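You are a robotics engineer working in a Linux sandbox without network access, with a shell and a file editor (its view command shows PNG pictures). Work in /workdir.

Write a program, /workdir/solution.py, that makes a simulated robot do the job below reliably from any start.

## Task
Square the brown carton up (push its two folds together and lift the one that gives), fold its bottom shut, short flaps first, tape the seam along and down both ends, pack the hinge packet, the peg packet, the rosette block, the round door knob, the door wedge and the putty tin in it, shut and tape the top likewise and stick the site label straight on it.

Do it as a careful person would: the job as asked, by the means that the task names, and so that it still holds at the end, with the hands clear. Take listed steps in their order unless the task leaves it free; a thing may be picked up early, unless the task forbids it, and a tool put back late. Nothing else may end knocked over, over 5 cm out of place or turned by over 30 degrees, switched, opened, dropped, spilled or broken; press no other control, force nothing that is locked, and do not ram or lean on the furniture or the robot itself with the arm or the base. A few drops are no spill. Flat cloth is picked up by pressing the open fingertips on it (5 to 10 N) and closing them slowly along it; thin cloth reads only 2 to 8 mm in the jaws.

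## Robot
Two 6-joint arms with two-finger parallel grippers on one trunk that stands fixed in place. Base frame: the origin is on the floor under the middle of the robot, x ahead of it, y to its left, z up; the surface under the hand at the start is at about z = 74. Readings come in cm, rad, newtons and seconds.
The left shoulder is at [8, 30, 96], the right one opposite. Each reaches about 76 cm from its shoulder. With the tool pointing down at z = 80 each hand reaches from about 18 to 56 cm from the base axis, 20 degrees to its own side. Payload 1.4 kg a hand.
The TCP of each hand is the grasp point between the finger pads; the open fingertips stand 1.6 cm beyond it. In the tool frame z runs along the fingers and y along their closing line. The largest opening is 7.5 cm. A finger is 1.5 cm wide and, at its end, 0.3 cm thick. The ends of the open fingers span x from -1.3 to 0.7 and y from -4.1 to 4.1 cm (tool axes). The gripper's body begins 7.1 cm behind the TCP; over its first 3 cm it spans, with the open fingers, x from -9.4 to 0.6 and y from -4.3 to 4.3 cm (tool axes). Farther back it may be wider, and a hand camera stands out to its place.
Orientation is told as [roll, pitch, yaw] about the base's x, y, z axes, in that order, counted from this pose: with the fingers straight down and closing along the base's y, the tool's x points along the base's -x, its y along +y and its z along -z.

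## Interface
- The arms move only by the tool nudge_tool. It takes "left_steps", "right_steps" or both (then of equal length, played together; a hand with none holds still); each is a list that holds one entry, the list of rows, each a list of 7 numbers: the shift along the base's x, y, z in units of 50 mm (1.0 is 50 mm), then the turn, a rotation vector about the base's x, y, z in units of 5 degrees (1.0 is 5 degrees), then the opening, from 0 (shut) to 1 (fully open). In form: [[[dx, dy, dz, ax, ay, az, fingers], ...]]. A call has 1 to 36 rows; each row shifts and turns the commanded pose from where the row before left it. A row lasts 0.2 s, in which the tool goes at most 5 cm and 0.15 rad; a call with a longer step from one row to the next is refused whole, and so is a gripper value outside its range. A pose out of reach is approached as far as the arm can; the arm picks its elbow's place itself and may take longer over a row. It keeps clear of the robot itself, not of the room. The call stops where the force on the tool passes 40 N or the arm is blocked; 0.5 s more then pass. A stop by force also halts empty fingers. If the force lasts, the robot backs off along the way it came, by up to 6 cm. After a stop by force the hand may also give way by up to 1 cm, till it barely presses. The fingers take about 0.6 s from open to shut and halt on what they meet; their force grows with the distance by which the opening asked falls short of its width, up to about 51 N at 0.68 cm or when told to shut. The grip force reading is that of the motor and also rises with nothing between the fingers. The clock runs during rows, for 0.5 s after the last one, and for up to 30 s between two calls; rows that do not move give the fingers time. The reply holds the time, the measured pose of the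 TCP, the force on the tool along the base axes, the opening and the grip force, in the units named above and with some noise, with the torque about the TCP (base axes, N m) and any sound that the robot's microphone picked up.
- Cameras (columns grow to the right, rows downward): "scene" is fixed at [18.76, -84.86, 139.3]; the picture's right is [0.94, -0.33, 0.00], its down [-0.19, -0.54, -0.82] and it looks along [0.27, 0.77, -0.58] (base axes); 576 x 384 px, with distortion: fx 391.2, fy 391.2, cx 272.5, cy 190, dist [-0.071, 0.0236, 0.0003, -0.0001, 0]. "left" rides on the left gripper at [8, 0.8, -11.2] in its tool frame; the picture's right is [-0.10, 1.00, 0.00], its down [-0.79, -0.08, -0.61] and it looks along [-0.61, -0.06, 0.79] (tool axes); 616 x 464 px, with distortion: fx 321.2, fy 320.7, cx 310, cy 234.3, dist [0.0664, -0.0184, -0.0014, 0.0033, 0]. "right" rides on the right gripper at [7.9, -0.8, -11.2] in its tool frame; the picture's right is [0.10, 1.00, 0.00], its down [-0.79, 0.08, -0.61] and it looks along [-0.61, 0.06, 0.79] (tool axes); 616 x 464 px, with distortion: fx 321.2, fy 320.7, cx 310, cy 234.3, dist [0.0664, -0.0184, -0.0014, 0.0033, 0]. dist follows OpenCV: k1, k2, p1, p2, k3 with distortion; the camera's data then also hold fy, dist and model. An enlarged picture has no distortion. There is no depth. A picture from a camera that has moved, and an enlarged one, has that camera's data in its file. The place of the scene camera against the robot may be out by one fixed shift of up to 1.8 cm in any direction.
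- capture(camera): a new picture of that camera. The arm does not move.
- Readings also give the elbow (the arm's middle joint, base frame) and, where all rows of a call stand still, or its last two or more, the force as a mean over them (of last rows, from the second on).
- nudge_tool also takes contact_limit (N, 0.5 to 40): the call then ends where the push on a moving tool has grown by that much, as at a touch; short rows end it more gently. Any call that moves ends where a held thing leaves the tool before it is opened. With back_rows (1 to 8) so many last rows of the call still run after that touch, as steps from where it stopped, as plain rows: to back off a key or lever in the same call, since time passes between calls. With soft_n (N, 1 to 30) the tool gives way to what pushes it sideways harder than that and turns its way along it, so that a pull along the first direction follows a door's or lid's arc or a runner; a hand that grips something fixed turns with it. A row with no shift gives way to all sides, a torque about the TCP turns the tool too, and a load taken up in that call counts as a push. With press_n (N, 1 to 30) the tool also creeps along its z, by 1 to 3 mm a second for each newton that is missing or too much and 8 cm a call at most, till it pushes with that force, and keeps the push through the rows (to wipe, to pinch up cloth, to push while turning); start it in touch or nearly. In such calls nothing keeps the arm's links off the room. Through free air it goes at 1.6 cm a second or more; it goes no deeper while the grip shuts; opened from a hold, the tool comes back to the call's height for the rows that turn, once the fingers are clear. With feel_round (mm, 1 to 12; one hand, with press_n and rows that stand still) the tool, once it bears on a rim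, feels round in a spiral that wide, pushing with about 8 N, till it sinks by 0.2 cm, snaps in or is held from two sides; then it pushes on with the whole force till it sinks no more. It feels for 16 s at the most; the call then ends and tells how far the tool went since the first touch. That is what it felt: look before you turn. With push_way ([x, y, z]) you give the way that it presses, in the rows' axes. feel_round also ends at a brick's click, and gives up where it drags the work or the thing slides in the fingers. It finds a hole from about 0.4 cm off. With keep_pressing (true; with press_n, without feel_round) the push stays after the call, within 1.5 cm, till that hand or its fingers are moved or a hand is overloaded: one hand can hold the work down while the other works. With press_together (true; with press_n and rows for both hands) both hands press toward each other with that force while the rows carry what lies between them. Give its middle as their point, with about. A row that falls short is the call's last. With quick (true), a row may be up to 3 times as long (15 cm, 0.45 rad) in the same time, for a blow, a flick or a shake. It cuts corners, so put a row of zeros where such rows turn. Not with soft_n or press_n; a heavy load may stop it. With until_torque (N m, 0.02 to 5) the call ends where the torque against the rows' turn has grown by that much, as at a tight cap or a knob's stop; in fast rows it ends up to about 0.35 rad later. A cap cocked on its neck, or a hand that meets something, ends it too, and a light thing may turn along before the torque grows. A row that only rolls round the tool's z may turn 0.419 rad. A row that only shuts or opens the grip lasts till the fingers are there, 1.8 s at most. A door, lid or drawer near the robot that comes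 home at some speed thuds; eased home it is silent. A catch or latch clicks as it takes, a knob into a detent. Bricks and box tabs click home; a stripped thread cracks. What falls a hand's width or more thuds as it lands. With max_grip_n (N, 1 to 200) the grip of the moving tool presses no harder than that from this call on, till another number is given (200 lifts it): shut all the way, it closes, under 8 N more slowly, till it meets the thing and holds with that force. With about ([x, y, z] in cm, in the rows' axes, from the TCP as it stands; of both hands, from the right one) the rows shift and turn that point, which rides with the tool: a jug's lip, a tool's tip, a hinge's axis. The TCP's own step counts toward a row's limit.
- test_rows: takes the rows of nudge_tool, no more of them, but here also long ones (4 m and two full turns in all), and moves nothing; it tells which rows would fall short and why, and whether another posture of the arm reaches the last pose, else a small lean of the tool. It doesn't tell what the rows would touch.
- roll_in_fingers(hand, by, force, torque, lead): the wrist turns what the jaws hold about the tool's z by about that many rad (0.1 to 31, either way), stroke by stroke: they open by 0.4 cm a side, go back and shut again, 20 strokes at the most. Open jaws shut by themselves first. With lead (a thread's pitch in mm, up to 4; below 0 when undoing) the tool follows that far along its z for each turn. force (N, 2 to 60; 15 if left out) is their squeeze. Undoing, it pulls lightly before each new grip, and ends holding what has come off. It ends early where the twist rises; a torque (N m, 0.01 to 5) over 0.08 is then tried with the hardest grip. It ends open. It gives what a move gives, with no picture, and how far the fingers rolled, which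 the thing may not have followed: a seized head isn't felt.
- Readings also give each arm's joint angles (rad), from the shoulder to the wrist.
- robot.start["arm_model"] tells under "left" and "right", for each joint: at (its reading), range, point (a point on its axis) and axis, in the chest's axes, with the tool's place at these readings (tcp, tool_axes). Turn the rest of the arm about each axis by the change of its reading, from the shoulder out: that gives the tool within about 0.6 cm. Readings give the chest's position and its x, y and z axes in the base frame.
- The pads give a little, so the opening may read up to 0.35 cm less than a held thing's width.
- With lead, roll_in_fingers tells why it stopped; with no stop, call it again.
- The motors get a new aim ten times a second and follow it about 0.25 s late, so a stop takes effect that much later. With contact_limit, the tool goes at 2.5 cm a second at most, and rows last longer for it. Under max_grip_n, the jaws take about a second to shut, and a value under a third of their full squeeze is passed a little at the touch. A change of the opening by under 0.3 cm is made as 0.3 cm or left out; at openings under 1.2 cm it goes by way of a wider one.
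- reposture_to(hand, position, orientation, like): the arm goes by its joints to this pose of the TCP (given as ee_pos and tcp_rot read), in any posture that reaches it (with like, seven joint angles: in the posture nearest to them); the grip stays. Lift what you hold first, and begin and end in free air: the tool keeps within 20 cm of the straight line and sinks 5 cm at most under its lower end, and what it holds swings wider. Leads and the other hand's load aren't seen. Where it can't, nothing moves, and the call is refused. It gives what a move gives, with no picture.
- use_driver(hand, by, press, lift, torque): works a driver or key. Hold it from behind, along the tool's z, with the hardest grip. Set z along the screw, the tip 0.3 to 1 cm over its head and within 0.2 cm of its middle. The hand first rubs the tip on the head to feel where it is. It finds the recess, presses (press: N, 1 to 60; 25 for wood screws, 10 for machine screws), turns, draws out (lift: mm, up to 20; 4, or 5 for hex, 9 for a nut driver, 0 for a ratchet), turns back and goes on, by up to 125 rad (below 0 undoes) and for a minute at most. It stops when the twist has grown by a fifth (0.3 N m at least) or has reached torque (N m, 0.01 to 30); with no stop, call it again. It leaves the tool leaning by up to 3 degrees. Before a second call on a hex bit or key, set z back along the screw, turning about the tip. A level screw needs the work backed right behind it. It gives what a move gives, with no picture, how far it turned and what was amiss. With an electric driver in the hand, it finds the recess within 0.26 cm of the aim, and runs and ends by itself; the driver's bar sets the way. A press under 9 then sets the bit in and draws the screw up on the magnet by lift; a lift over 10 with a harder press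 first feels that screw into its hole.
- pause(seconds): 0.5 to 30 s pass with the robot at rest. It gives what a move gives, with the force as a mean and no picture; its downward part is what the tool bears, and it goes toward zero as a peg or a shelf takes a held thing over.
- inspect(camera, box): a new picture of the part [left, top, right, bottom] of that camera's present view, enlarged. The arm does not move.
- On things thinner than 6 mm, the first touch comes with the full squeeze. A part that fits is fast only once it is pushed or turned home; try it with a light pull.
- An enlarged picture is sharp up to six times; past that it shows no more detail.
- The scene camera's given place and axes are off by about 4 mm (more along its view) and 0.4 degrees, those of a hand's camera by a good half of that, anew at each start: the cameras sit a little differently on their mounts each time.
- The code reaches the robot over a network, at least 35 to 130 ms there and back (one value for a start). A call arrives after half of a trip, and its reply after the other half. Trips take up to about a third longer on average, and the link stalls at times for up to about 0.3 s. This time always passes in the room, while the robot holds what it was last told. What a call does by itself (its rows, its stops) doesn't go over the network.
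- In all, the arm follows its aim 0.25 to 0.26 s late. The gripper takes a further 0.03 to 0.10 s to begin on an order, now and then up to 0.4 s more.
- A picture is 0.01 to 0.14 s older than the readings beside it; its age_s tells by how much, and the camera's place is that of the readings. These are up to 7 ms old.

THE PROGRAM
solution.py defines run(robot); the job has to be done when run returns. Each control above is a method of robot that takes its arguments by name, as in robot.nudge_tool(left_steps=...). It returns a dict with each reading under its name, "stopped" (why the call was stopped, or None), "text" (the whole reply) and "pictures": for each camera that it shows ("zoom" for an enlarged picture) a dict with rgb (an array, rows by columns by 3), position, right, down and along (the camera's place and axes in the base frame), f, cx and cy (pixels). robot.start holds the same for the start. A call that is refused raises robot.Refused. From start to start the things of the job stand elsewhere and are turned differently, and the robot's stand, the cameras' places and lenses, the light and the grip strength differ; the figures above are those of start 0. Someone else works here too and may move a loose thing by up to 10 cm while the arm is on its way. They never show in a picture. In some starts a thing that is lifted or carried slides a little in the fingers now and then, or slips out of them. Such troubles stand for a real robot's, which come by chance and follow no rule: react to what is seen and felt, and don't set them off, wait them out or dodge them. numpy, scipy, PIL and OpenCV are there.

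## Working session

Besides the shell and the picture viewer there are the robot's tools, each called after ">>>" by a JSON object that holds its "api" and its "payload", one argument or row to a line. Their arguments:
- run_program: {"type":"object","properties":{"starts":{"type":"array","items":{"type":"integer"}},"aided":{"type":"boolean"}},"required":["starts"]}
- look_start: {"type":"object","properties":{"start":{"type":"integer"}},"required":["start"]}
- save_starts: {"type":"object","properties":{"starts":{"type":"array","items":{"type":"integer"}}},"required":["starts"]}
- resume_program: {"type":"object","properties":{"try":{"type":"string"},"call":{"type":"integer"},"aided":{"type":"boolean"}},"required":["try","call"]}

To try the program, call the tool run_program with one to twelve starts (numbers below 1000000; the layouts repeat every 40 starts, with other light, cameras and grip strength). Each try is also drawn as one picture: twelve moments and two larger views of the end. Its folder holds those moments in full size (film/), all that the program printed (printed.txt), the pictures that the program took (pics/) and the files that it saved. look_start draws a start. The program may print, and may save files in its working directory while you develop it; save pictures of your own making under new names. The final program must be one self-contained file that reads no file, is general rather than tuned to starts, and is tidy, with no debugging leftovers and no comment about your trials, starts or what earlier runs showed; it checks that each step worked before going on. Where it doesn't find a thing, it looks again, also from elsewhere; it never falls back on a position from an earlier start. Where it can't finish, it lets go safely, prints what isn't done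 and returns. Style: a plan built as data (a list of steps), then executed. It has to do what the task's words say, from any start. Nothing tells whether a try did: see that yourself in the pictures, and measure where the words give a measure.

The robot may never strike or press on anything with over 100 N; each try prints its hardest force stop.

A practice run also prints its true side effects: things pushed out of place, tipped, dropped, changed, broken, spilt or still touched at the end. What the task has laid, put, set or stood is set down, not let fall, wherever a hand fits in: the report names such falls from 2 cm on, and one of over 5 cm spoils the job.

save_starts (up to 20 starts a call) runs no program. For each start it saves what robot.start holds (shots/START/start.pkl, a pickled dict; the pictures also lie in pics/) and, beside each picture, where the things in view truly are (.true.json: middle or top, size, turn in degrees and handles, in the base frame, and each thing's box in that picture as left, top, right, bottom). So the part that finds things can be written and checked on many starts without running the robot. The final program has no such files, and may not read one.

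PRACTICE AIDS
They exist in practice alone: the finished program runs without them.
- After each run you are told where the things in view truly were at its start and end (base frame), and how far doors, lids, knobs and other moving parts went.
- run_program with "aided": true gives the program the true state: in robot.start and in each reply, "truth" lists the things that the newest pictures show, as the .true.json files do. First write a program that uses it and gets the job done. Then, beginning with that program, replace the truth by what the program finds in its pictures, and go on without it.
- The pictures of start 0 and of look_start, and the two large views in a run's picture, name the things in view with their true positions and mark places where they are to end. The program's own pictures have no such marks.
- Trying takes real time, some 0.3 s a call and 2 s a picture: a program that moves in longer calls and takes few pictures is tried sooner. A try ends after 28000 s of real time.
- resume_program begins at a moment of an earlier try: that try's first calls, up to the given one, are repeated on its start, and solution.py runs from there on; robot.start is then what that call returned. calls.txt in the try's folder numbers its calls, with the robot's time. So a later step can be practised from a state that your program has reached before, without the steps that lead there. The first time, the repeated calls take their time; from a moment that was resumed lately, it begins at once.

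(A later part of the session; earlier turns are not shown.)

```bash
cd /workdir; cat src/d_fit.py src/d_see.py
```

```text
# ---------------------------------------------------------------- fitting shapes to pictures

# Each paint: its tones less those of the table, then how much its brightness, strength and hue may differ.
PAINTS = {'table': (-0.1, 0.001, 0, 0.45, 0.06, 0.07), 'card': (0.0, 0.092, -0.168, 1.1, 0.135, 0.06),
          'blue': (-0.15, -0.35, 0.45, 1.0, 0.35, 0.2), 'green': (-0.3, -0.42, -0.23, 1.0, 0.3, 0.17),
          'mahogany': (-0.15, 0.28, -0.18, 0.9, 0.17, 0.075), 'orange': (-0.25, 0.29, -0.59, 1.0, 0.32, 0.125),
          'pine': (0.35, 0.09, -0.21, 0.75, 0.135, 0.06), 'red': (-0.2, 0.72, -0.1, 1.0, 0.52, 0.16),
          'black': (-0.85, 0.01, 0.02, 0.5, 0.12, 0.12), 'white': (0.75, -0.06, 0.05, 0.35, 0.18, 0.13)}


def tones(rgb):
    """Brightness, redness and blueness of each pixel, on a scale of logarithms."""
    r, g, b = np.moveaxis(np.log(np.asarray(rgb, np.float32) + 6), -1, 0)
    return np.stack([(r + g + b) / 3, r - g, b - g], -1)


def edge_field(view):
    """Each edge of a picture as a thin line of vectors that tell its strength and twice its direction."""
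    image = cv2.GaussianBlur(tones(view.rgb) * np.float32([1, 2, 2]), (0, 0), 1.2)
    dx, dy = (np.int16(cv2.Sobel(image, -1, *order) * 500) for order in ((1, 0), (0, 1)))
    gx, gy = dx.astype(np.float32), dy.astype(np.float32)
    field = np.stack([(gy * gy - gx * gx).sum(-1), (-2 * gx * gy).sum(-1)], -1)
    faint = max(130.0, 2.5 * np.sqrt(np.median(norm(field)[view.free > 0])))
    lines = (cv2.Canny(dx, dy, 0.4 * faint, 0.6 * faint, L2gradient=True) > 0) & (view.free > 0)
    return np.float32(field / (norm(field) + faint ** 2)[..., None] * lines[..., None])


def likeness(tone, paint):
    """From -1 to 1: how well tones, counted from those of the table, suit a paint."""
    middle, leeway = np.reshape(PAINTS[paint], (2, 3))
    off = (tone - np.float32(middle)) @ np.float32(turn(X, heading(middle[1:])) / leeway)
    return 2 / (1 + (off ** 2).sum(-1) ** 2) - 1


def first_hit(eye, points, faces):
    """How far toward each point the line of sight gets before it meets a face (1: at the point)."""
    rays, sides = points - eye, np.cross(faces - eye, np.roll(faces, -1, 1) - eye)
    within = (rays @ sides.reshape(-1, 3).T).reshape(len(rays), -1, 4)
    normals = np.cross(faces[:, 2] - faces[:, 0], faces[:, 3] - faces[:, 1])
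    share = ((faces[:, 0] - eye) * normals).sum(-1) / (rays @ normals.T + 1e-9)
    return np.where(((within >= 0).all(-1) | (within <= 0).all(-1)) & (share > 0), share, np.inf).min(-1)


class Probe:
    """Short strokes on the edges of a thing and spots on its faces, with which pictures are tested for it."""

    def __init__(self, thing):
        faces, edges, paints = thing.shape()
        self.step = np.clip(norm(edges[:, 1] - edges[:, 0]).sum() / 300, 0.8, 2.0)
        counts = np.ceil(norm(edges[:, 1] - edges[:, 0]) / self.step).astype(int)
        self.edge = np.repeat(np.arange(len(edges)), counts)
        self.share = np.concatenate([(np.arange(n) + 0.5) / n for n in counts])[:, None]
        shares = (0.12, 0.5, 0.88) if len(faces) < 25 else (0.25, 0.75)
        self.blend = np.array([((1 - u) * (1 - v), u * (1 - v), u * v, (1 - u) * v) for u in shares for v in shares])
        self.paints = np.repeat(paints, len(self.blend))
        self.length = (norm(edges[:, 1] - edges[:, 0]) / np.maximum(counts, 1))[self.edge]

    def points(self, thing):
        """The middles of the strokes, a point a little along each, and the spots."""
        faces, edges, _ = thing.shape()
        a, b = edges[self.edge].transpose(1, 0, 2)
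        middles = a + (b - a) * self.share
        return np.vstack([middles, middles + (b - a) * 0.02, (self.blend @ faces).reshape(-1, 3)])

    def weights(self, thing, view, others):
        """How much each stroke and spot counts in a picture, and which strokes lie on the thing's outline."""
        faces, n = thing.shape()[0], len(self.edge)
        points = self.points(thing)
        rays = points - view.eye
        shown = first_hit(view.eye, points, np.vstack([faces, *others])) > 1 - 0.1 / norm(rays)
        shown &= view.sample(view.free, points[None])[0] > 0
        across = np.cross(points[n:2 * n] - points[:n], rays[:n])
        seen = norm(across) / (norm(points[n:2 * n] - points[:n]) * norm(rays[:n]) + 1e-9)
        across *= 0.5 / (norm(across)[:, None] + 1e-9)
        outline = np.any([np.isinf(first_hit(view.eye, points[:n] + s * across, faces)) for s in (1, -1)], 0)
        normals = np.repeat(np.cross(faces[:, 2] - faces[:, 0], faces[:, 3] - faces[:, 1]), len(self.blend), 0)
        area = np.abs((normals * rays[2 * n:]).sum(-1)) / norm(rays[2 * n:])
        return shown[:n] * seen * self.length * np.where(outline, 1, 0.6), shown[2 * n:] * area * self.paints.astype(bool), outline

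    def test(self, view, points, blur, strokes, spots):
        """For many placings of the points: how well each chosen stroke meets an edge and each spot its paint."""
        n, width = len(self.edge), max(0.9, blur * view.lens[0, 0] / norm(points[0].mean(0) - view.eye))
        parts = np.array_split(points[:, np.r_[strokes, strokes + n, spots + 2 * n]], len(points) // 40)
        pixels = np.nan_to_num(np.vstack([np.float32(view.project(part)) for part in parts]), nan=-99)
        at, along, spot = np.split(pixels, [len(strokes), 2 * len(strokes)], 1)
        way = (along - at).view(np.complex64)[..., 0] ** 2
        field = view.blurred('edges', width, at) * 2.5 * width
        met = np.clip((field[..., 0] * way.real + field[..., 1] * way.imag) / (np.abs(way) + 1e-12), -0.3, 1)
        suited = np.zeros(spot.shape[:2])
        for paint in set(self.paints[spots]):
            suited[:, self.paints[spots] == paint] = view.blurred(paint, width, spot[:, self.paints[spots] == paint])
        return met, suited


def merit_of(edges, paint, length, dull):
    """Above 0 where a long enough outline shows as edges and the faces show in their paint."""
    return min(edges - 0.22, (paint - dull) / 2, (length - 8) / 40, 0.06) + 0.1 * (edges + paint - 1)


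def fit(thing, views, spread, others=(), paint=1.0):
    """Shifts, turns and bends a thing, by about the given spreads, till it best suits the pictures; returns it with its merit."""
    probe, chance, spread = Probe(thing), np.random.default_rng(1), np.r_[spread, np.zeros(8 - len(spread))]
    free, others = np.flatnonzero(spread), [other.shape()[0] for other in others]
    dull = 0.3 if isinstance(thing, Carton) and thing.skew > -80 else 0.45
    crowd = chance.normal(size=(2000, 8)) * spread * chance.choice([0.2, 0.5, 1], (2000, 1))
    best = crowd[0] = np.zeros(8)
    for blur in np.geomspace(np.clip(spread[0] / 3, 0.6, 1.6), 0.1, 13):
        now, change = thing.varied(best), crowd - best
        base = probe.points(now)
        terms, ways, unit_ = [np.ones(len(crowd))], [base], np.zeros(8)
        for k in free:
            if k < 2:
                terms, ways, unit_[k] = terms + [change[:, k]], ways + [0 * base + np.eye(3)[k]], 1
            else:
                half, whole = (probe.points(now.varied(np.eye(8)[k] * angle)) - base for angle in (20, 40))
                sine, bow = np.tensordot(np.linalg.inv([[sin(a), 1 - cos(a)] for a in (20, 40)]), [half, whole], 1)
                terms, ways = terms + [sin(change[:, k]), 1 - cos(change[:, k])], ways + [sine, bow]
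                unit_[k] = 90 / max(norm(sine).max(), 2.0)
        points = np.tensordot(np.float32(terms).T, np.float32(ways), 1)
        edges, faces, totals = np.zeros((len(crowd), 2)), np.zeros(len(crowd)), np.full(3, 1e-6)
        for view in views:
            on_edges, on_faces, outline = probe.weights(now, view, others)
            strokes, spots = np.flatnonzero(on_edges), np.flatnonzero(on_faces * paint)
            if len(strokes):
                met, suited = probe.test(view, points, blur, strokes, spots)
                weights = np.column_stack([on_edges, on_edges * outline])[strokes]
                edges, faces, totals = edges + met @ weights, faces + suited @ on_faces[spots], totals + [*weights.sum(0), on_faces.sum()]
        score = edges[:, 0] / totals[0] + paint * faces / totals[2] - 0.004 * ((crowd[:, free] / spread[free]) ** 2).sum(1)
        order = np.argsort(-score)
        best, merit = crowd[order[0]], merit_of(edges[order[0], 1] / totals[1], (1 + faces[order[0]] / totals[2]) / 2, totals[1], dull)
        steps = chance.normal(size=(300, 8)) * (chance.random((300, 8)) < 0.55) * unit_ * blur * chance.choice([0.3, 0.8, 2], (300, 1))
        steps[:, 4:] += chance.normal(size=(300, 4)) * spread[4:] * (chance.random((300, 4)) < 0.08)
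        crowd = np.vstack([crowd[order[:10]], crowd[order[np.int32(chance.exponential(40 * blur, 300)) % 300]] + steps])
    return thing.varied(best), merit


# ---------------------------------------------------------------- finding the things

CELL, FAINT = 0.4, -0.07
AHEAD, ACROSS = np.arange(12, 80, CELL), np.arange(-76, 76, CELL)
BENDS = {'skew': vec(15, 0, 0, 0, 0), 'short flaps': vec(0, 20, 20, 0, 0), 'long flaps': vec(0, 0, 0, 15, 15)}


def table_tones(views):
    """The tones of the table in one camera's pictures: of all that lies on it, it is the plainest."""
    grid = sheet(line(40, 66, 27), line(-45, 60, 100), TABLE)
    seen = np.vstack([tones(view.sample(view.rgb, grid))[view.sample(view.free, grid) > 250] for view in views])
    middle = np.median(seen[seen[:, 1] - seen[:, 2] < np.median(seen[:, 1] - seen[:, 2])], 0)
    for _ in range(3):
        middle = np.median(seen[norm(seen[:, 1:] - middle[1:]) < 0.07], 0)
    return middle


def best_fit(guesses, views, spread, others):
    """The best fit from several first guesses, each in the pictures that show it best; none may lie in another thing."""
    faces, best = [other.shape()[0] for other in others], (guesses[0], -1.0)
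    for guess in guesses:
        probe = Probe(guess)
        ranked = sorted(views, key=lambda view: -probe.weights(guess, view, faces)[0].sum() / norm(guess.centre - view.eye))
        thing, merit = fit(guess, ranked[:5], spread, others)
        if merit > best[1] and all(other.block().distance(level(thing.centre, TABLE + 0.3)) > 0 for other in others):
            best = thing, merit
    return best


class Survey:
    """Pictures of the whole table, merged into views from above."""

    def __init__(self, views):
        self.views, self.tops = views, {}

    def from_above(self, height):
        """The tones that most pictures agree on at a height, on a level grid; not a number where none shows it."""
        if height not in self.tops:
            grid, layers = sheet(AHEAD, ACROSS, TABLE + height), []
            for view in self.views:
                shown = (norm(grid - view.eye) < 3 * (view.eye[2] - TABLE - height)) & (view.sample(view.free, grid) > 250)
                layers.append(np.where(shown[..., None], tones(view.sample(view.rgb, grid)) - view.table, np.nan))
            self.tops[height] = np.ma.median(np.ma.masked_invalid(layers), 0).filled(np.nan)
        return self.tops[height]

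    def edges(self):
        """How near the table comes to the robot, and how far it goes to the right and to the left."""
        def onset(strip, count):
            return np.argmax(np.convolve(strip, [1] * 8 + [-1] * 8, 'same')[:count])

        bare = np.nan_to_num(likeness(self.from_above(0), 'table'), nan=-1) > 0
        front = np.mean([AHEAD[onset(bare[:, np.abs(ACROSS - y) < 10].mean(1), 75)] for y in (-35, 35)])
        strip = bare[(AHEAD > front + 2) & (AHEAD < 70)].mean(0)
        return front, ACROSS[onset(strip, 85)], ACROSS[-1 - onset(strip[::-1], 70)]

    def patches(self, height, paint, size, allowed):
        """The middles of the patches that suit a paint better than their surroundings do, the best one first."""
        like = np.nan_to_num(likeness(self.from_above(height), paint), nan=-1).astype(np.float32)
        inner, outer = (cv2.GaussianBlur(like, (0, 0), width / CELL) for width in (size / 3, size))
        like, grid = inner - 0.8 * outer - 3 * ~allowed, sheet(AHEAD, ACROSS, TABLE)
        for _ in range(4):
            middle = grid[np.unravel_index(like.argmax(), like.shape)]
            like[norm(grid - middle) < size + 2] = -9
            yield middle

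    def guesses(self, name, allowed):
        """For each likely place of a thing, the ways in which it may lie there."""
        if name == 'carton':
            return ([Carton(p, 8, -90, -88)] for p in self.patches(0, 'card', 22, allowed))
        if name == 'gun':
            return ([Thing(SIZES[name], p - turn(Z, yaw) @ ROLL, yaw, name=name) for yaw in range(0, 360, 90)]
                    for p in self.patches(4, 'orange', 9, allowed))
        if name == 'feeder':
            return ([Thing(SIZES[name], p, yaw, name=name) for yaw in (-20, 15)]
                    for p in self.patches(7.5, 'white', 8, allowed & (ACROSS < -15) & (AHEAD < 70)[:, None]))
        return ([Thing(SIZES[name], p, yaw, name=name) for yaw in range(0, TURNS[name], 90) or [0]]
                for p in self.patches(2.3, SHAPES[name][0][2][0], 4, allowed))

    def seek(self, name, others, edges, near=NONE, within=np.inf):
        """Finds a thing on the table by its paint; returns it with the merit of its fit."""
        grid, (front, right, left) = sheet(AHEAD, ACROSS, TABLE), edges
        x, y = grid[..., 0], grid[..., 1]
        allowed = np.all([x > front, x < 77, y > right, y < left, norm(grid - level(near, TABLE)) < within]
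                         + [other.block().distance(grid) > 0.5 for other in others], 0)
        fits = []
        for guesses in self.guesses(name, allowed):
            fits.append(best_fit(guesses, self.views, [2, 2, 25 * bool(TURNS.get(name, 1))], others))
            if fits[-1][1] > 0.1:
                break
        return max(fits, key=lambda found: found[1])


def others_than(bot, name):
    return [thing for other, thing in bot.things.items() if other != name]


def look_round(bot, hands, shift):
    """New pictures of the whole table, from those postures of the survey, shifted a little, that are free."""
    views = []
    for degrees in SURVEY:
        poses = {h: posture(h, np.add(degrees, [shift, 0, -abs(shift), 0, 0, 0])) for h in hands}
        poses = {h: (*pose, bot.arm[h].idle()) for h, pose in poses.items() if clearance(bot, h, pose, 7.5, blocks_of(bot)) > 3}
        if poses:
            travel(bot, **poses)
            views += [bot.look(h) for h in poses]
    travel(bot, **{h: (*posture(h, REST), bot.arm[h].idle()) for h in hands})
    return views


def take_stock(bot):
    """Finds the edges of the table and all things of the job."""
    survey = Survey(bot.known['survey'])
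    edges = bot.known['edges'] = survey.edges()
    bot.known['work place'] = vec(np.clip(edges[0] + 11, 39, 45), 0, TABLE)
    for name in ('carton', 'gun', 'feeder', *ITEMS):
        bot.things.pop(name, None)
        for shift in (0, -10, -22):
            survey = Survey(survey.views + look_round(bot, HANDS, shift)) if shift else survey
            thing, merit = survey.seek(name, others_than(bot, name), edges)
            seen(bot, name, thing, merit)
            if merit > 0:
                break
        require(merit > FAINT, f'the {name} is not found')
        bot.things[name] = thing
    bot.known['squaring place'] = squaring_place(bot)
    del bot.known['survey']


def play_of(box, bends):
    """By how much the skew and the upper flaps of the carton may differ from what is expected. Tape keeps it from skewing."""
    play = sum((BENDS[bend] for bend in bends), np.r_[0, 4 * (box.upper < 80)] * (box.skew > -80))
    return play * np.r_[box.lower[0] < 45, np.ones(4)]


def refit(bot, name, views, bends=(), guess=None, least=0.0):
    """Looks for a thing where it is expected and, since it may have been moved, round about. True if it is there."""
    guess, others, turns = guess or bot.things[name], others_than(bot, name), bool(TURNS.get(name, 1))
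    give = play_of(guess, bends) if name == 'carton' else [6 * (name in ITEMS)]
    spreads = ((1.5, 6), (5, 16)) if least >= 0 else ((1.5, 6),)
    thing, merit = max((best_fit([guess], views, np.r_[shift, shift, angle * turns, give], others) for shift, angle in spreads),
                       key=lambda found: found[1])
    seen(bot, name, thing, merit, views)
    if merit > least:
        bot.things[name] = thing if name == 'carton' else Thing(thing.size, thing.centre, thing.yaw, name=name)
        bot.known['last views'] = views
    return merit > least


def watch(bot, name, hands, aside):
    """Takes the hands to where their cameras see a thing well, and takes a picture with each."""
    thing, blocks, goals = bot.things[name], blocks_of(bot), {}
    target = level(thing.centre, min(thing.centre[2], 85))
    for h in hands:
        if name == 'carton':
            bearing, slope, distance = -55 * SIDE[h], 38, 47
        else:
            bearing, slope, distance = heading(target - vec(6, 30 * SIDE[h], 0)), 60, 36
        options = [(eyeing(target, bearing + aside + 15 * i, slope + 10 * j, distance + 6 * k), i * i + j * j + k * k)
                   for i in range(-2, 3) for j in range(-2, 3) for k in (-1, 0, 1, 2)]
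        options.sort(key=lambda option: option[1] + 200 * max(0, 0.1 - joints(h, *option[0])[1]))
        goals[h] = (*max(options[:30], key=lambda option: min(3, clearance(bot, h, option[0], 7.5, blocks)))[0], bot.arm[h].idle())
    travel(bot, **goals)
    return [bot.look(h) for h in hands]


def find(bot, name, *bends, hands=HANDS):
    """Finds a thing anew: from where it is best seen, then from other sides, then by a search."""
    views = []
    for aside in (0, 25, -25):
        views += watch(bot, name, hands, aside)
        if refit(bot, name, views, bends):
            return bot.things[name]
    if name == 'carton':
        box, before = bot.things[name], bot.known['carton before']
        mishaps = [before, box.but(pitch=-90 - box.pitch), *(box.but(yaw=box.yaw + angle) for angle in (45, 90, -45))]
        found = any(refit(bot, name, views, bends, guess, 0.03) for guess in mishaps)
    else:
        found = search(bot, name, hands, 17)
    require(found or refit(bot, name, views[:len(hands)], bends, least=FAINT), f'the {name} is not found')
    return bot.things[name]


def search(bot, name, hands, within):
    """Looks for a thing round about where it last was. True if it is found."""
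    views = []
    for shift in (0, -12):
        views += look_round(bot, hands, shift)
        thing, merit = Survey(views).seek(name, others_than(bot, name), bot.known['edges'], bot.things[name].centre, within)
        seen(bot, name, thing, merit, views)
        if merit > 0:
            bot.things[name] = thing
            break
    return merit > 0


def alike(before, after, period):
    return norm(after.centre - before.centre) < 1.5 and abs(wrap(after.yaw - before.yaw, period or 1)) < 12


def approach(bot, name, plan, refine=True):
    """Takes the hands to where the plan has them hover, and looks once more; follows a thing that has been moved."""
    period = TURNS.get(name, 360)
    for _ in range(4):
        before, hover = bot.things[name], plan()[0]
        travel(bot, **hover)
        if not refit(bot, name, [bot.look(h) for h in hover]) or not alike(before, bot.things[name], period):
            find(bot, name, hands=list(hover))
            travel(bot, **plan()[0])
        elif not refine:
            bot.things[name] = before
        if alike(before, bot.things[name], period):
            return plan()
    raise Trouble(f'the {name} does not stay in one place')
```

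```bash
cd /workdir; cat src/g_tape.py src/y_mend.py src/z_plan.py
```

```text
# ---------------------------------------------------------------- the tape gun

ROLLER, HANDLE, ROLL = vec(14.15, -5.05, 0), vec(-7, -1.7, 0.1), vec(3.4, 0.8, 0)
REVERSED = rpy(0, 0, 180)
CAMERA_DROOP = 1.2
GUN = np.array([(u, -1.7, 0, 1.9) for u in (-13.8, -11, -8, -5)]
               + [(*(ROLL + 2.8 * turn(Z, angle) @ X), 3.0) for angle in range(0, 360, 60)]
               + [(10, -3, 0, 2.9), (14.15, -5, 1.5, 1.4), (14.15, -5, -1.5, 1.4)])


def hold_of(gun, grip, up=0.0):
    return gun.centre + gun.axes @ HANDLE + up * Z, gun.axes @ grip


def carrying_grip(home):
    """The fingers point the farther ahead, the farther away the gun belongs."""
    return rpy(0, np.interp(home.centre[0], [40, 52], [-12, -35]), 0)


def taping_place(bot):
    """A little to the right of the work place, as far as the feeder leaves room for the gun."""
    places = [vec(max(40, bot.known['work place'][0]), y, TABLE) for y in (-5, -4, -3, -2, -1)]
    return max(places, key=lambda place: min(4.0, bot.things['feeder'].distance(place + vec(0, -17.6, 9))))


def parking_place(bot):
    """A free place where the gun lies across the right arm, so that the hand can take it either way round."""
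    place = taping_place(bot)
    fixed = [bot.things['feeder'], Thing((30, 34, 27), place + 2 * Y)]
    lying = fixed + [Thing((27, 45, 2), flat.place, flat.yaw) for flat in track_of(bot)[::3]]
    lying.append(Thing((16, 12, 8), bot.known['squaring place'] - vec(3, 24, 0)))
    choices = []
    for radius in range(18, 49, 2):
        for bearing in range(-80, 40, 4):
            for across in (-110, -100, -90, -80, -70, 70, 80, 90, 100, 110):
                axes = turn(Z, bearing + across)
                gun = Thing(SIZES['gun'], vec(6, -30, 0) + turn(Z, bearing) @ X * radius - axes @ HANDLE, bearing + across, name='gun')
                spheres = moved(GUN, gun.centre, axes)
                on_table = min(spheres[4:, 0].min() - bot.known['edges'][0], spheres[4:, 1].min() - bot.known['edges'][1])
                choices.append((min(room(spheres, lying), on_table + 1, 5.0), gun))
    best = (-np.inf, None)
    for free, gun in sorted(choices, key=lambda c: (-c[0], norm(c[1].centre - bot.things['gun'].centre))):
        if free <= best[0]:
            break
        poses = [hold_of(gun, grip, up) for grip in (carrying_grip(bot.things['gun']), REVERSED) for up in (0, 8)]
        hands = [PLATFORM, fixed[0], Thing((17.4, 24.4, 19.2), place)]
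        if reach('right', poses) > 0.08:
            free = min(free, *(1 + room(body('right', joints('right', *pose)[0], 5)[:-3], hands) for pose in poses))
            best = max(best, (free, gun), key=lambda choice: choice[0])
    require(best[0] > -1, 'there is no room to lay the tape gun by')
    note('park', best[0], best[1].centre, best[1].yaw)
    return best[1]


def hold_gun(bot, shift, axes):
    bot.known['gun in hand'] = shift, axes
    bot.right.hold('gun', moved(GUN, shift, axes), (4.2, shift + axes @ X), shift + axes @ ROLLER)


def take_gun(bot, grip):
    def plan():
        p, R = hold_of(bot.things['gun'], grip)
        return dict(right=(p - 5 * R[:, 2] + 2 * Z, R, 1)), p, R

    _, p, R = approach(bot, 'gun', plan)
    gun, arm = bot.things['gun'], bot.right
    bot.known['target'] = 'gun'
    bot.go('right', (p - 3.5 * R[:, 2], R, 0.8), settle=1)
    bot.go('right', (p,), step=1, settle=1)
    bot.go('right', (None, None, 0), rest=4)
    require(1.5 < arm.opening < 2.9, 'the handle of the tape gun is not in the fingers')
    p, R = arm.pose()
    shift, axes = R.T @ (gun.centre - p), grip.T
    shift[1] = -(axes @ HANDLE)[1]
    hold_gun(bot, shift, axes)
    bot.known.setdefault('home of the gun', bot.things['gun'])
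    del bot.things['gun']
    spy_gun(bot, 'taken')
    bot.go('right', (arm.aim[0] + 9 * Z,), step=2)


def gun_pose(bot, point, at, axes):
    """The tool pose that brings a point of the held gun to a place, with the gun's axes as given."""
    shift, held = bot.known['gun in hand']
    R = axes @ held.T
    return at - axes @ point - R @ shift, R


def lay_gun(bot, gun):
    p, R = gun_pose(bot, NONE, gun.centre, gun.axes)
    travel(bot, right=(p + 9 * Z, R, 0))
    bot.go('right', (p + 3 * Z,), settle=1)
    spy_gun(bot, 'over')
    bot.go('right', (p,), step=0.6, rest=1)
    bot.right.hold(None)
    bot.things['gun'] = gun
    bot.known['target'] = 'gun'
    bot.go('right', (None, None, 0.7), rest=3)
    bot.go('right', (p - 5 * R[:, 2] + 2 * Z,))
    spy_gun(bot, 'laid')


def gun_room(bot, gun, grip):
    """The room and reach, as one figure, that the hand has for taking the gun from a place or laying it there."""
    poses = [hold_of(gun, grip, up) for up in (0, 8)]
    return min(20 * reach('right', poses), *(clearance(bot, 'right', pose, 6, blocks_of(bot, 'gun'), -1) for pose in poses))


def park_gun(bot):
    """Takes the gun from wherever it lies to its parking place."""
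    gun = find(bot, 'gun', hands=['right'])
    if 'parking place' not in bot.known:
        bot.known['parking place'] = parking_place(bot)
    place = bot.known['parking place']
    options = [carrying_grip(gun)] + [rpy(roll, pitch, yaw) for roll in (0, 15, -15) for pitch in (-12, -35, 0, 20) for yaw in (0, 180)]
    take_gun(bot, max(options, key=lambda grip: min(0.5, gun_room(bot, gun, grip), gun_room(bot, place, grip))))
    lay_gun(bot, place)


def fetch_gun(bot, grip):
    """Takes the gun by a given grip; where it has come to lie badly for that, it is first parked anew."""
    gun = find(bot, 'gun', hands=['right'])
    if gun_room(bot, gun, grip) < 0 and norm(hold_of(gun, grip)[0] - hold_of(bot.known['parking place'], grip)[0]) > 3:
        park_gun(bot)
    take_gun(bot, grip)


def make_room_for_gun(bot):
    """Slides the carton to the left as far as the gun and the hand that holds it need."""
    home, box = bot.known['home of the gun'], find(bot, 'carton')
    hand = body('right', joints('right', *hold_of(home, carrying_grip(home)))[0], 5.5)
    spheres = np.vstack([hand, moved(GUN, home.centre, home.axes)])
    shift = next(y for y in range(30) if room(spheres, [box.but(place=box.place + y * Y).block()]) > 3.5)
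    if shift:
        swivel(bot, LONG, 0, box.yaw + 90, 0, box.place + (shift + 1) * Y)


def return_gun(bot):
    home = bot.known['home of the gun']
    fetch_gun(bot, carrying_grip(home))
    lay_gun(bot, home)
    gun = find(bot, 'gun', hands=['right'])
    require(norm(gun.centre - home.centre) < 4 and abs(wrap(gun.yaw - home.yaw)) < 20, 'the tape gun is not back in its place')


def hold_down(bot):
    """The left hand presses on both long flaps, on the left half of the seam."""
    box = bot.things['carton']
    R = end_on(box.axes[:, 1], 40)
    p = tip(box.centre + 6 * box.axes[:, 1] + (WALL + CARD) * Z, R)
    travel(bot, left=(p + 4 * Z, R, 0.65))
    bot.go('left', (p + Z,), (p,), (None, None, None, -16 * Z), step=1)


def rolling(bot, y, z, lean, push=NONE):
    """The waypoint with the gun's roller so far along the seam from its middle, and so high over it."""
    box = bot.things['carton']
    along = box.axes[:, 1]
    u, v = along * sin(lean) - Z * cos(lean), -along * cos(lean) - Z * sin(lean)
    at = box.centre + y * along + (WALL + CARD + z) * Z
    return *gun_pose(bot, ROLLER, at, np.column_stack([u, v, np.cross(u, v)])), 0, push


def roller_at(bot):
    """How far beside the seam, along it from its middle and over it the readings put the roller."""
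    box, (p, R) = bot.things['carton'], bot.right.pose()
    return (p + R @ bot.right.point - box.centre) @ box.axes - (WALL + CARD) * Z


def sight_roller(bot):
    """The left camera sees the gun's roller; that tells how the gun has shifted in the other hand."""
    view, (p, R), (shift, axes) = bot.look('left'), bot.right.pose(), bot.known['gun in hand']
    rows, columns, (down, _, across) = line(-6, 6, 121), line(-11, 11, 221), (R @ axes).T
    grid = p + R @ bot.right.point + rows[:, None, None] * down + columns[:, None] * across
    orange = likeness(tones(view.sample(view.rgb, grid)) - view.table, 'orange')
    orange = cv2.morphologyEx(np.float32(orange), cv2.MORPH_CLOSE, np.ones((15, 1)))
    pattern = np.pad(np.ones((25, 47), np.float32), ((0, 8), (8, 8)), constant_values=-1)
    match = cv2.matchTemplate(orange, pattern, cv2.TM_CCORR) / pattern.size
    row, column = np.unravel_index(match.argmax(), match.shape)
    lower, aside = rows[row + 14] - CAMERA_DROOP, columns[column + 31]
    note('   sight', match.max(), lower, aside); spy_gun(bot, 'sight'); note(roller_at(bot))
    if match.max() > 0.4:
        F = turn(axes[:, 1], -np.degrees(aside / (ROLLER - HANDLE)[0]))
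        hold_gun(bot, F @ shift + lower * axes[:, 0], F @ axes)


def start_tape(bot, aside):
    """Rolls up the right end wall, over the edge and on to the middle of the seam. True if the tape has stuck."""
    across, along, _ = bot.things['carton'].axes.T

    def roll(*stages, **options):
        ways = [rolling(bot, *stage) for stage in stages]
        bot.go('right', *[(p + aside * across, *rest) for p, *rest in ways], **options)
        spy_gun(bot, 'roll'); note(roller_at(bot))
        return roller_at(bot)

    roll((-15, -6.8, 8), step=1.5, settle=2)
    bot.heard = ''
    wall = roll((-13.4, -6.8, 8), (-13.4, -6.8, 8, 4.5 * along), step=0.6, rest=1)[1]
    note('wall', wall + 13.4)
    bot.things['carton'] = bot.things['carton'].but(place=bot.things['carton'].place + np.clip(wall + 13.4, -1.2, 1.2) * along)
    roll((-13.4, -6.4, 8, 7.5 * along), (-13.4, -2.2, 8, 7.5 * along), (-13.4, -1.5, 8, 3 * along), (-13.7, -0.8, 8), step=0.6)
    if 'rip' in bot.heard:
        bot.heard = ''
        roll((-13.6, 2, 5), (-10.6, 2.4, 0), step=0.8, settle=1)
        y = roll((-10.6, 1.2, 0), (-10.4, 1.2, 0, 1.5 * along - 8 * Z), (-1, 1.2, 0, along - 8 * Z), step=0.6)[1]
        if abs(y + 1) < 3 and bot.heard.count('rip') > 1 and 'snap' not in bot.heard:
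            return True
    _, y, z = roller_at(bot)
    roll((y, z, 5), (y - 2, z + 0.5, 5), (y - 2.5, 4, 5), (-16, 4, 8), step=1)
    return False


def lay_tape(bot):
    """Rolls a strip up the right end wall and along the whole seam; the left hand makes way once the tape holds."""
    along = bot.things['carton'].axes[:, 1]
    travel(bot, right=rolling(bot, -16, 4, 8)[:3])
    for aside in (0.3, 0.3, -1.2, 1.8):
        bot.go('right', rolling(bot, -15.5, 3.2, 8), settle=1)
        sight_roller(bot)
        if start_tape(bot, aside):
            break
    else:
        raise Trouble('the tape does not stick')
    p, R = bot.left.aim
    bot.go('left', (None, None, None, NONE), (p + 3 * Z,), step=1)
    bot.go('left', (p + 5 * Z + 10 * along,), *swing('left', (p + 5 * Z + 10 * along, R), posture('left', ASIDE), 3), step=4.5)
    stages = (10.5, 1.2, 5, along - 8 * Z), (11.7, 1.2, 8, along - 6 * Z), (13, 1.4, 10)
    bot.go('right', *[rolling(bot, *stage) for stage in stages], step=1)
    spy_gun(bot, 'end')
    bot.known['taped'] = True


def cut_tape(bot):
    """Lowers the roller beyond the far edge till the blade behind it meets the tape."""
    for y, lean in ((14.6, 10), (15.6, 20), (14.2, 25)):
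        for z in np.arange(-0.8, -5, -0.8):
            if not bot.heard.endswith('snap'):
                bot.go('right', *[rolling(bot, y, 1.5, lean)] * int(z > -1), rolling(bot, y, z, lean), step=0.6, rest=1)
                spy_gun(bot, 'cut')
        cut = bot.heard.endswith('snap')
        bot.go('right', rolling(bot, y, 2, lean), step=1)
        if cut:
            return bot.go('right', rolling(bot, 15, 5, 5), rolling(bot, -12, 7, 0), step=4)
    raise Trouble('the tape is not cut')


def taped(bot, views, points, across):
    """The share of the points in view on the carton at which a picture shows tape, which is less blue than the card beside it."""
    found, in_view = np.zeros((2, len(points)), bool)
    for view in views:
        spots = np.array([points + aside * across for aside in (-6, -0.4, 0.4, 6)])
        shown = (view.sample(view.free, spots) > 250).all(0)
        shown &= first_hit(view.eye, points, bot.things['carton'].shape()[0]) > 0.985
        blue = tones(view.sample(view.rgb, spots))[..., 2]
        found |= shown & (blue[[1, 2]].max(0) < blue[[0, 3]].mean(0) - 0.15)
        in_view |= shown
        note('   tape', view.camera, np.where(shown, (blue[[1, 2]].max(0) - blue[[0, 3]].mean(0)) * 100, 99).round().astype(int))
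    return found.sum() / max(in_view.sum(), len(points) / 2)


def lay_gun_by(bot):
    lay_gun(bot, bot.known['parking place'])


def check_strip(bot):
    """Looks whether the strip runs up the right end and along the seam."""
    box = find(bot, 'carton')
    views, (across, along, _) = bot.known['last views'], box.axes.T
    top = box.centre + (WALL + CARD) * Z
    end = top - (LONG + CARD) * along
    require(taped(bot, views, line(end - Z, end - 4 * Z, 6), across) > 0.8, 'the tape is not down the end of the carton', Doubt)
    require(taped(bot, views, line(end + along, top + 9 * along, 20), across) > 0.8, 'the tape is not along the seam', Doubt)


# ---------------------------------------------------------------- putting things right after trouble

def withdraw(bot, arm):
    """Takes the push off a hand and draws it back along its fingers, then upward till it is clear of all things."""
    (p, R), opening = arm.aim, max(arm.grip, 0.25) * (not arm.holds)
    way = [(p - 3 * R[:, 2] * (not arm.holds) + up * Z, R) for up in range(1, 25, 2)]
    way = [pose for pose in way if joints(arm.hand, *pose)[1] > -0.05]
    free = [clearance(bot, arm.hand, pose, 7.5 * opening, blocks_of(bot), -1) > 2 for pose in [(p, R), *way]]
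    bot.go(arm.hand, (None, None, opening, NONE), rest=2)
    if way and not free[0]:
        bot.go(arm.hand, *way[:(free + [True]).index(True)], step=1.5)


def let_go(bot, keep=None):
    """Sets down what the hands hold, but for one thing to keep, and takes them clear of the work."""
    bot.wait(1)
    for name, place in bot.lost.items():
        if name in SIZES:
            bot.things[name] = Thing((24, 24, 30) if name == 'gun' else (12, 12, 8), place, name=name)
    for arm in (bot.right, bot.left):
        if arm.holds in {'carton', 'label'} - {keep}:
            arm.hold(None)
        withdraw(bot, arm)
    if bot.right.holds == 'gun':
        lay_gun_by(bot)
    if bot.left.holds:
        set_down(bot, *bot.known['taken'])
    travel(bot, **{h: (*posture(h, REST), bot.arm[h].idle()) for h in HANDS})


def recover(bot):
    """Frees the hands, then finds out how the carton stands and where anything that has slipped out lies."""
    let_go(bot, keep='label')
    for name in list(bot.lost):
        if name in SIZES:
            require(search(bot, name, HANDS, 40), f'the {name} is not found')
        del bot.lost[name]
    if 'carton' in bot.things:
        box = bot.things['carton']
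        if box.upper[2] > 60 and not bot.known['taped']:
            bot.things['carton'] = box.but(upper=(90, 90, 48, 48))
        find(bot, 'carton', 'skew')


# ---------------------------------------------------------------- the plan

def always(bot):
    return True


def still_flat(bot):
    return bot.things['carton'].skew < -30 and lying(bot)


def lying(bot):
    return bot.things['carton'].pitch != 0


def closed_end_up(bot):
    return not lying(bot) and bot.things['carton'].lower[0] < 45


def short_flaps_up(bot):
    return min(bot.things['carton'].upper[:2]) < 70 or 'jammed' in bot.known


def long_flaps_up(bot):
    return min(bot.things['carton'].upper[2:]) < 80


def unheld(bot):
    return not norm(bot.left.push)


def label_on_feeder(bot):
    return 'label grip' not in bot.known or label_not_laid(bot) and refit(bot, 'feeder', watch(bot, 'feeder', ['right'], 0))


def label_not_laid(bot):
    return 'label' not in bot.known


def shut_and_tape(end, depth, hold):
    """The stages for one end of the carton; its short flaps are bent to `depth` degrees for `hold` seconds."""
    strip = [(long_flaps_up, fold_long_flaps), (unheld, set_straight), (unheld, hold_down), (always, fetch_gun, REVERSED),
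             (always, lay_tape), (always, cut_tape), (always, lay_gun_by), (always, check_strip)]
    return [(f'fold the {end} shut and tape its seam', [(short_flaps_up, fold_short_flaps, depth, hold), *strip]),
            ('turn the carton round', [(always, swap_ends)]),
            (f'tape the {end} down its other end', strip)]


# Each stage is an aim and its steps; each step is a condition, an action and the action's arguments.
PLAN = [
    ('calibrate the arms and cameras', [(always, calibrate)]),
    ('find the things', [(always, take_stock)]),
    ('lay the tape gun ready', [(always, park_gun)]),
    ('clear the work place', [(always, clear_work_place)]),
    ('square the carton up', [(still_flat, bring_carton), (still_flat, square_up), (lying, stand_up), (always, true_up)]),
    *shut_and_tape('bottom', 153, 3),
    ('turn the carton over', [(closed_end_up, lay_over), (lying, stand_up)]),
    *[(f'pack thing {number + 1} of {len(ITEMS)}', [(always, pack_one)]) for number in range(len(ITEMS))],
    *shut_and_tape('top', 138, 30),
    ('put the tape gun back', [(always, make_room_for_gun), (always, return_gun)]),
    ('stick the label on', [(label_on_feeder, take_label), (label_not_laid, lay_label), (always, press_label)]),
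]
ATTEMPTS = 4


def carry_out(bot, aim, steps):
    """Runs a stage; after trouble it puts things right and begins anew. Returns the trouble that remains, if any."""
    trouble = None
    for _ in range(ATTEMPTS):
        try:
            if trouble:
                print(f'Trying again to {aim}: {trouble}.')
                recover(bot)
            for condition, action, *arguments in steps:
                if condition(bot):
                    bot.known['carton before'] = bot.things.get('carton')
                    action(bot, *arguments)
            return None
        except (Trouble, bot.robot.Refused) as error:
            trouble = error
    return trouble


def run(robot):
    bot, undone = Bot(robot), []
    for number, (aim, steps) in enumerate(PLAN):
        trouble = carry_out(bot, aim, steps)
        if trouble:
            undone.append(f'{aim} ({trouble})')
            if not isinstance(trouble, Doubt):
                undone += [later for later, _ in PLAN[number + 1:]]
                break
    try:
        let_go(bot)
    except (Trouble, robot.Refused) as trouble:
        undone.append(f'take the hands clear ({trouble})')
    print('Not done: ' + '; '.join(undone) + '.' if undone else 'The carton is packed, taped and labelled.')
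```

```bash
cd /workdir; cat src/h_pack.py; cat dev/x8.py; cat dev/b.sh
```

```text
# ---------------------------------------------------------------- packing

# Where each thing goes, across and along the carton, what it lies on, and how far it is slid along to get there.
# The short flaps must be able to dip in.
SLOTS = {'hinge packet': (-3.1, 1.0, None, 0), 'peg packet': (3.1, 0, None, 1.7),
         'rosette block': (-2.9, -7.5, None, 0), 'door wedge': (3.3, -7.9, None, 1.7),
         'round door knob': (3.1, 0, 'peg packet', 0), 'putty tin': (-3.1, 0, 'hinge packet', 0)}
BOTTOM_LAYER = [name for name, slot in SLOTS.items() if not slot[2]]
AFTER = {'peg packet': ['door wedge'], 'round door knob': BOTTOM_LAYER, 'putty tin': BOTTOM_LAYER}


def holding(thing, grip, up=0.0, twist=0.0):
    """The tool pose for a grip (turn against the thing, lean, how far short of its middle) on a thing."""
    yaw, lean, short = grip
    F = turn(Z, thing.yaw + yaw + twist)
    R = F @ rpy(0, -lean)
    pads = level(thing.centre, thing.foot + up + max(0.5, lean / 10 - 4.5) + cos(lean) + 0.7 * sin(lean)) - short * F @ X
    return pads - 0.6 * R[:, 2], R


def hovering(thing, grip, twist):
    """Over a grip, and so far back that the camera has the thing in view."""
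    yaw, lean, short = grip
    return holding(thing, (yaw, lean, short + max(0, lean - 25) / 6), 6, twist)


def grips(thing):
    """All grips across a thing, those nearest to its middle first."""
    period, spare = min(TURNS[thing.name], 180) or 15, (thing.size[0] / 2 - 1.3) * bool(TURNS[thing.name])
    found = []
    for yaw in range(0, 360, period):
        heavy = 1.4 * cos(yaw) * (thing.name == 'door wedge')
        found += [(abs(short - heavy) + abs(lean - 20) / 15, (yaw, lean, short)) for lean in range(0, 56, 5)
                  for short in np.arange(-4, 5) * 0.65 if abs(short) <= spare and abs(short - heavy) < 2.7]
    return [grip for _, grip in sorted(found)]


def free_grip(bot, thing, grip, twist=0.0, spare=0.5):
    """Whether the open hand can come down on a thing, with room to spare."""
    blocks = blocks_of(bot, thing.name)
    poses = [holding(thing, grip, 0, twist), holding(thing, grip, 6, twist), hovering(thing, grip, twist)]
    beyond = [(p + 2.5 * spare * unit(p - vec(6, 30, 96)), R) for p, R in poses]
    return reach('left', poses + beyond) > spare / 8 and all(clearance(bot, 'left', pose, 7.5, blocks) > spare for pose in poses)


def way_in(box, name, grip):
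    """The poses by which the hand lowers a thing into its slot, leaning a little away from the nearer wall."""
    across, along, under, slide = SLOTS[name]
    foot = TABLE + 2 * CARD + (ITEMS[under][2] if under else 0)
    slot = Thing(ITEMS[name], box.place + box.axes @ vec(across, along, 0), box.yaw - 90 - grip[0], foot, name)
    p, R = holding(slot, grip)
    rise, tilt, way = TABLE + 21 - foot, -9 if across > 0 else 6, []
    for up in (*line(rise, 2.8, 7), *[0.6] * bool(slide), 0):
        inward, tilted = (np.interp(up, [2, 9, rise], values) for values in ([0, across - 1.5, across - 1], [tilt, -10, -22]))
        way.append((p + box.axes @ vec(-inward, slide * bool(up), up), turn(box.axes[:, 1], tilted) @ R))
    return way, slot


def walls_of(box):
    u, v = line(0, 1, 24)[:, None, None], line(0, 1, 11)[:, None]
    return balls(np.vstack([(a + (b - a) * u + (d - a) * v).reshape(-1, 3) for a, b, _, d in box.panels()[:8]]), CARD / 2)


def packing_grips(box, thing):
    """The grips with which the hand fits into the open carton, down to the thing's slot."""
    walls = walls_of(box)

    @cache
    def room_for(lean, short):
        way = way_in(box, thing.name, (0, lean, short))[0]
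        hands = [body('left', joints('left', *pose)[0], thing.size[1] + 0.9) for pose in way]
        return min(20 * reach('left', way), *(gap(hand, walls) for hand in hands)) if hands[-1][36, 1] < box.place[1] + LONG else -9

    enough = min(0.45, max(room_for(*grip[1:]) for grip in grips(thing)) - 0.2)
    return [grip for grip in grips(thing) if room_for(*grip[1:]) > enough]


def require_hold(bot, name):
    require(abs(bot.left.opening - ITEMS[name][1] + 0.15) < 0.6, f'the {name} is not in the fingers')


def take(bot, name, grip, twist=0.0):
    """Grips a thing with the left hand and lifts it."""
    def plan():
        thing = bot.things[name]
        require(free_grip(bot, thing, grip, twist, 0.05), f'the {name} cannot be taken as it lies now', Shifted)
        return dict(left=(*hovering(thing, grip, twist), 1)), thing

    _, thing = approach(bot, name, plan)
    bot.known['target'] = name
    bot.go('left', holding(thing, grip, 6, twist), holding(thing, grip, 3, twist), settle=2)
    bot.go('left', holding(thing, grip, 0, twist), step=1, settle=1)
    low = bot.left.aim[0]
    bot.feel_down('left')
    sunk = bot.left.pose()[0][2] - low[2]
    note('sunk', sunk)
    require(sunk < 0.7, f'the fingers have come down on the {name}')
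    bot.go('left', (low + (sunk + 0.3) * Z, None, None, NONE), (None, None, 0), rest=4)
    show(bot, 'low', ['left'])
    spy_item(bot, name, 'shut', thing)
    require_hold(bot, name)
    p, R = holding(thing, grip)
    ends = [(thing.centre + thing.axes @ X * end * (thing.size[0] - thing.size[1]) / 2 - p) @ R for end in (-1, 1)]
    bot.left.hold(name, balls(ends, thing.size[1] / 2))
    bot.known['taken'] = grip, thing.varied([0, 0, twist])
    del bot.things[name]
    bot.go('left', holding(thing, grip, 6, twist), step=2)


def release(bot, name):
    bot.feel_down('left')
    bot.left.hold(None)
    bot.go('left', (None, None, (ITEMS[name][1] + 0.9) / 7.5, NONE), rest=3)


def set_down(bot, grip, place):
    travel(bot, left=(*holding(place, grip, 6), 0))
    bot.go('left', holding(place, grip, 2), settle=2)
    bot.go('left', holding(place, grip, 0), step=0.6)
    spy_item(bot, place.name, 'down', place)
    release(bot, place.name)
    bot.things[place.name] = place
    bot.go('left', holding(place, grip, 6))


def set_by(bot, name, grip, twist):
    """Moves a thing to the nearest place that is out of the way and from which it can be packed."""
    thing, (front, _, left) = bot.things[name], bot.known['edges']
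    box = Carton(bot.known['work place'], 0, lower=[90] * 4) if lying(bot) else bot.things['carton']
    wanted, blocks = packing_grips(box, thing), blocks_of(bot, name) + work_room(bot)
    places = [Thing(thing.size, vec(6, 30, 0) + turn(Z, bearing) @ X * radius, bearing + angle - grip[0], name=name)
              for radius in range(24, 50, 2) for bearing in range(-10, 61, 5) for angle in (0, 30, -30)]
    places = [place for place in places if place.centre[0] > front + 5 and place.centre[1] < left - 7
              and norm(place.centre - thing.centre) > 2]
    places.sort(key=lambda place: norm(place.centre - thing.centre) - 10 * min(7.5, room(balls([place.centre], 0), blocks)))
    for place in places:
        if free_grip(bot, place, grip, spare=1.0) and any(free_grip(bot, place, later, spare=1.1) for later in wanted[:12]):
            break
    else:
        raise Trouble(f'there is no room to set the {name} by')
    note('set by', name, grip, twist, place.centre, place.yaw)
    take(bot, name, grip, twist)
    set_down(bot, grip, place)


def work_room(bot):
    """The blocks in which the middle of a thing would be in the way of the work on the carton."""
    blocks = [Thing((34, 40, 20), bot.known['work place'])]
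    if still_flat(bot):
        blocks += [Thing((30, 44, 20), flat.place, flat.yaw) for flat in track_of(bot)] + [Thing((30, 51, 20), bot.known['squaring place'])]
    return blocks


def put_in(bot, name, grip):
    """Takes a thing and sets it down in its slot."""
    def plan():
        way = way_in(bot.things['carton'], name, grip)[0]
        return dict(left=(*way[0], 0), right=(*bot.right.aim, 1)), way

    note('put in', name, grip)
    take(bot, name, grip)
    _, way = approach(bot, 'carton', plan, refine=False)
    bot.go('left', *way[:7], step=2, settle=2)
    spy_item(bot, name, 'above', way_in(bot.things['carton'], name, grip)[1])
    bot.go('left', *way[7:], step=0.6)
    spy_item(bot, name, 'down', way_in(bot.things['carton'], name, grip)[1]); show(bot, 'down', ['left'])
    release(bot, name)
    bot.go('left', (way[-1][0] + 2.5 * Z,), *way[5::-1], step=2)
    spy_item(bot, name, 'in', way_in(bot.things['carton'], name, grip)[1]); spy(bot, 'in')


def any_grip(bot, thing, spare):
    """A grip and a twist against it with which the thing can be taken at all, if there is one."""
    options = ((grip, twist) for twist in (0, 15, -15, 25, -25) for grip in grips(thing))
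    return next((option for option in options if free_grip(bot, thing, *option, spare)), None)


def hook(thing, aside, lean):
    """The pose with the fingertips hooked over a thing's far top edge, and the way in which they draw it."""
    out, wedge = turn(Z, heading(thing.centre - vec(6, 30, 0)) + aside) @ X, thing.name == 'door wedge'
    ray = thing.centre - 1.8 * wedge * thing.axes[:, 0] + line(NONE, 7 * out, 71)
    edge = ray[thing.distance(ray) < 0][-1]
    height = np.interp((edge - thing.centre) @ thing.axes[:, 0], [-4.2, 4.2], [3.4, 0.3]) if wedge else thing.size[2]
    R = rpy(0, -lean, heading(out))
    return tip(level(edge + 1.5 * out, TABLE + max(1, height - (63 - lean) / 20)), R), R, -out


def drag(bot, name):
    """Draws a thing that is too far off for a grip toward the arm."""
    def merit(option):
        p, R, way = option
        blocks, track = blocks_of(bot, name), line(NONE, 8 * way, 5)
        free = [clearance(bot, 'left', (p + shift, R), 2.3, blocks, -1) + 1 for shift in track]
        free.append(room(balls(bot.things[name].centre + track[1:], 4), blocks) + 1)
        return 10 * min(0.15, reach('left', [(p - 0.8 * way, R)])) + 0.3 * min(2, *free)

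    def plan():
        p, R, way = max((hook(bot.things[name], aside, lean) for aside in (0, 12, -12, 25, -25) for lean in range(40, 61, 4)), key=merit)
        return dict(left=(p + 7 * way + 5 * Z, R, 1)), p, way

    _, p, way = approach(bot, name, plan)
    bot.known['target'] = name
    bot.go('left', (p + 3 * way + 5 * Z, None, 0.3), (p + 2 * Z,), step=1.5, settle=1)
    show(bot, 'over', ['left'])
    bot.go('left', (p,), (p, None, None, 2 * way - 3 * Z), (p + 8 * way,), step=0.4, rest=1)
    show(bot, 'drawn', ['left'])
    bot.go('left', (None, None, None, NONE), (p + 8 * way + 5 * Z,), step=1.5)
    bot.things[name] = bot.things[name].varied([*8 * way[:2], 0])
    find(bot, name, hands=['left'])


def bring_nearer(bot, things):
    """Makes one of the things easier to take: sets it by, or drags the nearest one where none can be gripped."""
    for spare in (0.5, 0.2):
        for thing in things:
            grip = any_grip(bot, thing, spare)
            if grip:
                return set_by(bot, thing.name, *grip)
    drag(bot, things[0].name)


def clear_work_place(bot):
    """Sets by what lies where the carton is to be made up."""
    for name in [*ITEMS] * 4:
        if room(balls([bot.things[name].centre], 0), work_room(bot)) < 0:
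            with suppress(Shifted):
                bring_nearer(bot, [bot.things[name]])


def pack_one(bot):
    """Packs the nearest thing whose turn it is. Where none can be taken as it lies, one is first brought nearer."""
    find(bot, 'carton')
    for _ in range(8):
        waiting = [bot.things[name] for name in ITEMS if name in bot.things]
        due = [thing for thing in waiting if not any(name in bot.things for name in AFTER.get(thing.name, ()))]
        due.sort(key=lambda thing: norm(thing.centre - vec(6, 30, TABLE)))
        with suppress(Shifted):
            for thing in due:
                for grip in packing_grips(bot.things['carton'], thing):
                    if free_grip(bot, thing, grip):
                        return put_in(bot, thing.name, grip)
            bring_nearer(bot, due)
    raise Trouble('the things cannot be brought within reach')
def told(bot, name):
    P = bot.robot; P.capture(camera='scene'); t = P.truth.get(ALIAS.get(name, name))
    note('DROP', name, '' if t['name'] in P.fresh else 'STALE', {k: v for k, v in t.items() if k not in ('name', 'size')})
def drop(bot, hand, way, share):
    n = max(1, int(len(way) * share)); name = bot.arm[hand].holds; bot.arm[hand].hold(None)
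    bot.go(hand, *way[:n], *[(p, R, 1) for p, R, _ in way[n:n + 3]], (None, None, 1), step=4.5, turn_step=0.14, rest=5)
    note('dropped', name, share, way[n - 1][0]); return name
def drop_gun(bot):
    chance = np.random.default_rng(int(bot.robot.t * 1000))
    way = route(bot, 'right', rolling(bot, -16, 4, 8)[:2], 0, blocks_of(bot) + [Limb(bot.left)])
    drop(bot, 'right', way, chance.uniform(0.3, 1))
    bot.things['gun'] = Thing((24, 24, 15), bot.right.aim[0], name='gun'); bot.lost['gun'] = bot.right.aim[0]
    let_go(bot); bot.things['carton'] = bot.things['carton'].but(upper=(90, 90, 48, 48)); bot.lost.clear()
    look_round(bot, HANDS, 0); told(bot, 'gun')
def drop_items(bot):
    chance = np.random.default_rng(int(bot.robot.t * 1000)); box = Carton(bot.known['work place'], 0, lower=[90] * 4)
    for name in ITEMS:
        with suppress(Trouble):
            grip = any_grip(bot, bot.things[name], 0.5)
            if not grip: continue
            take(bot, name, *grip); p, R = bot.left.aim
            end = way_in(box, name, grip[0])[0][0]; end = end[0] + 14 * Y + 3 * Z, end[1]
            drop(bot, 'left', route(bot, 'left', end, 0, blocks_of(bot)), chance.uniform(0.2, 1))
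            bot.look('left'); told(bot, name)
            t = to_robot(bot, true_thing(bot.robot.truth, name)); bot.things[name] = Thing((9, 9, 6), t.centre, name=name)
    look_round(bot, ['left'], 0)
    for name in ITEMS: told(bot, name)
def run(robot): dev_play(robot, PLAN[:5] + [(PLAN[5][0], PLAN[5][1][:5]), ('drop', [(always, drop_gun)]), ('drop', [(always, drop_items)])], 2)
#!/bin/bash
cd /workdir; cat src/*.py dev/aid.py dev/truth.py "$@" > solution.py; python3 -m py_compile solution.py
```

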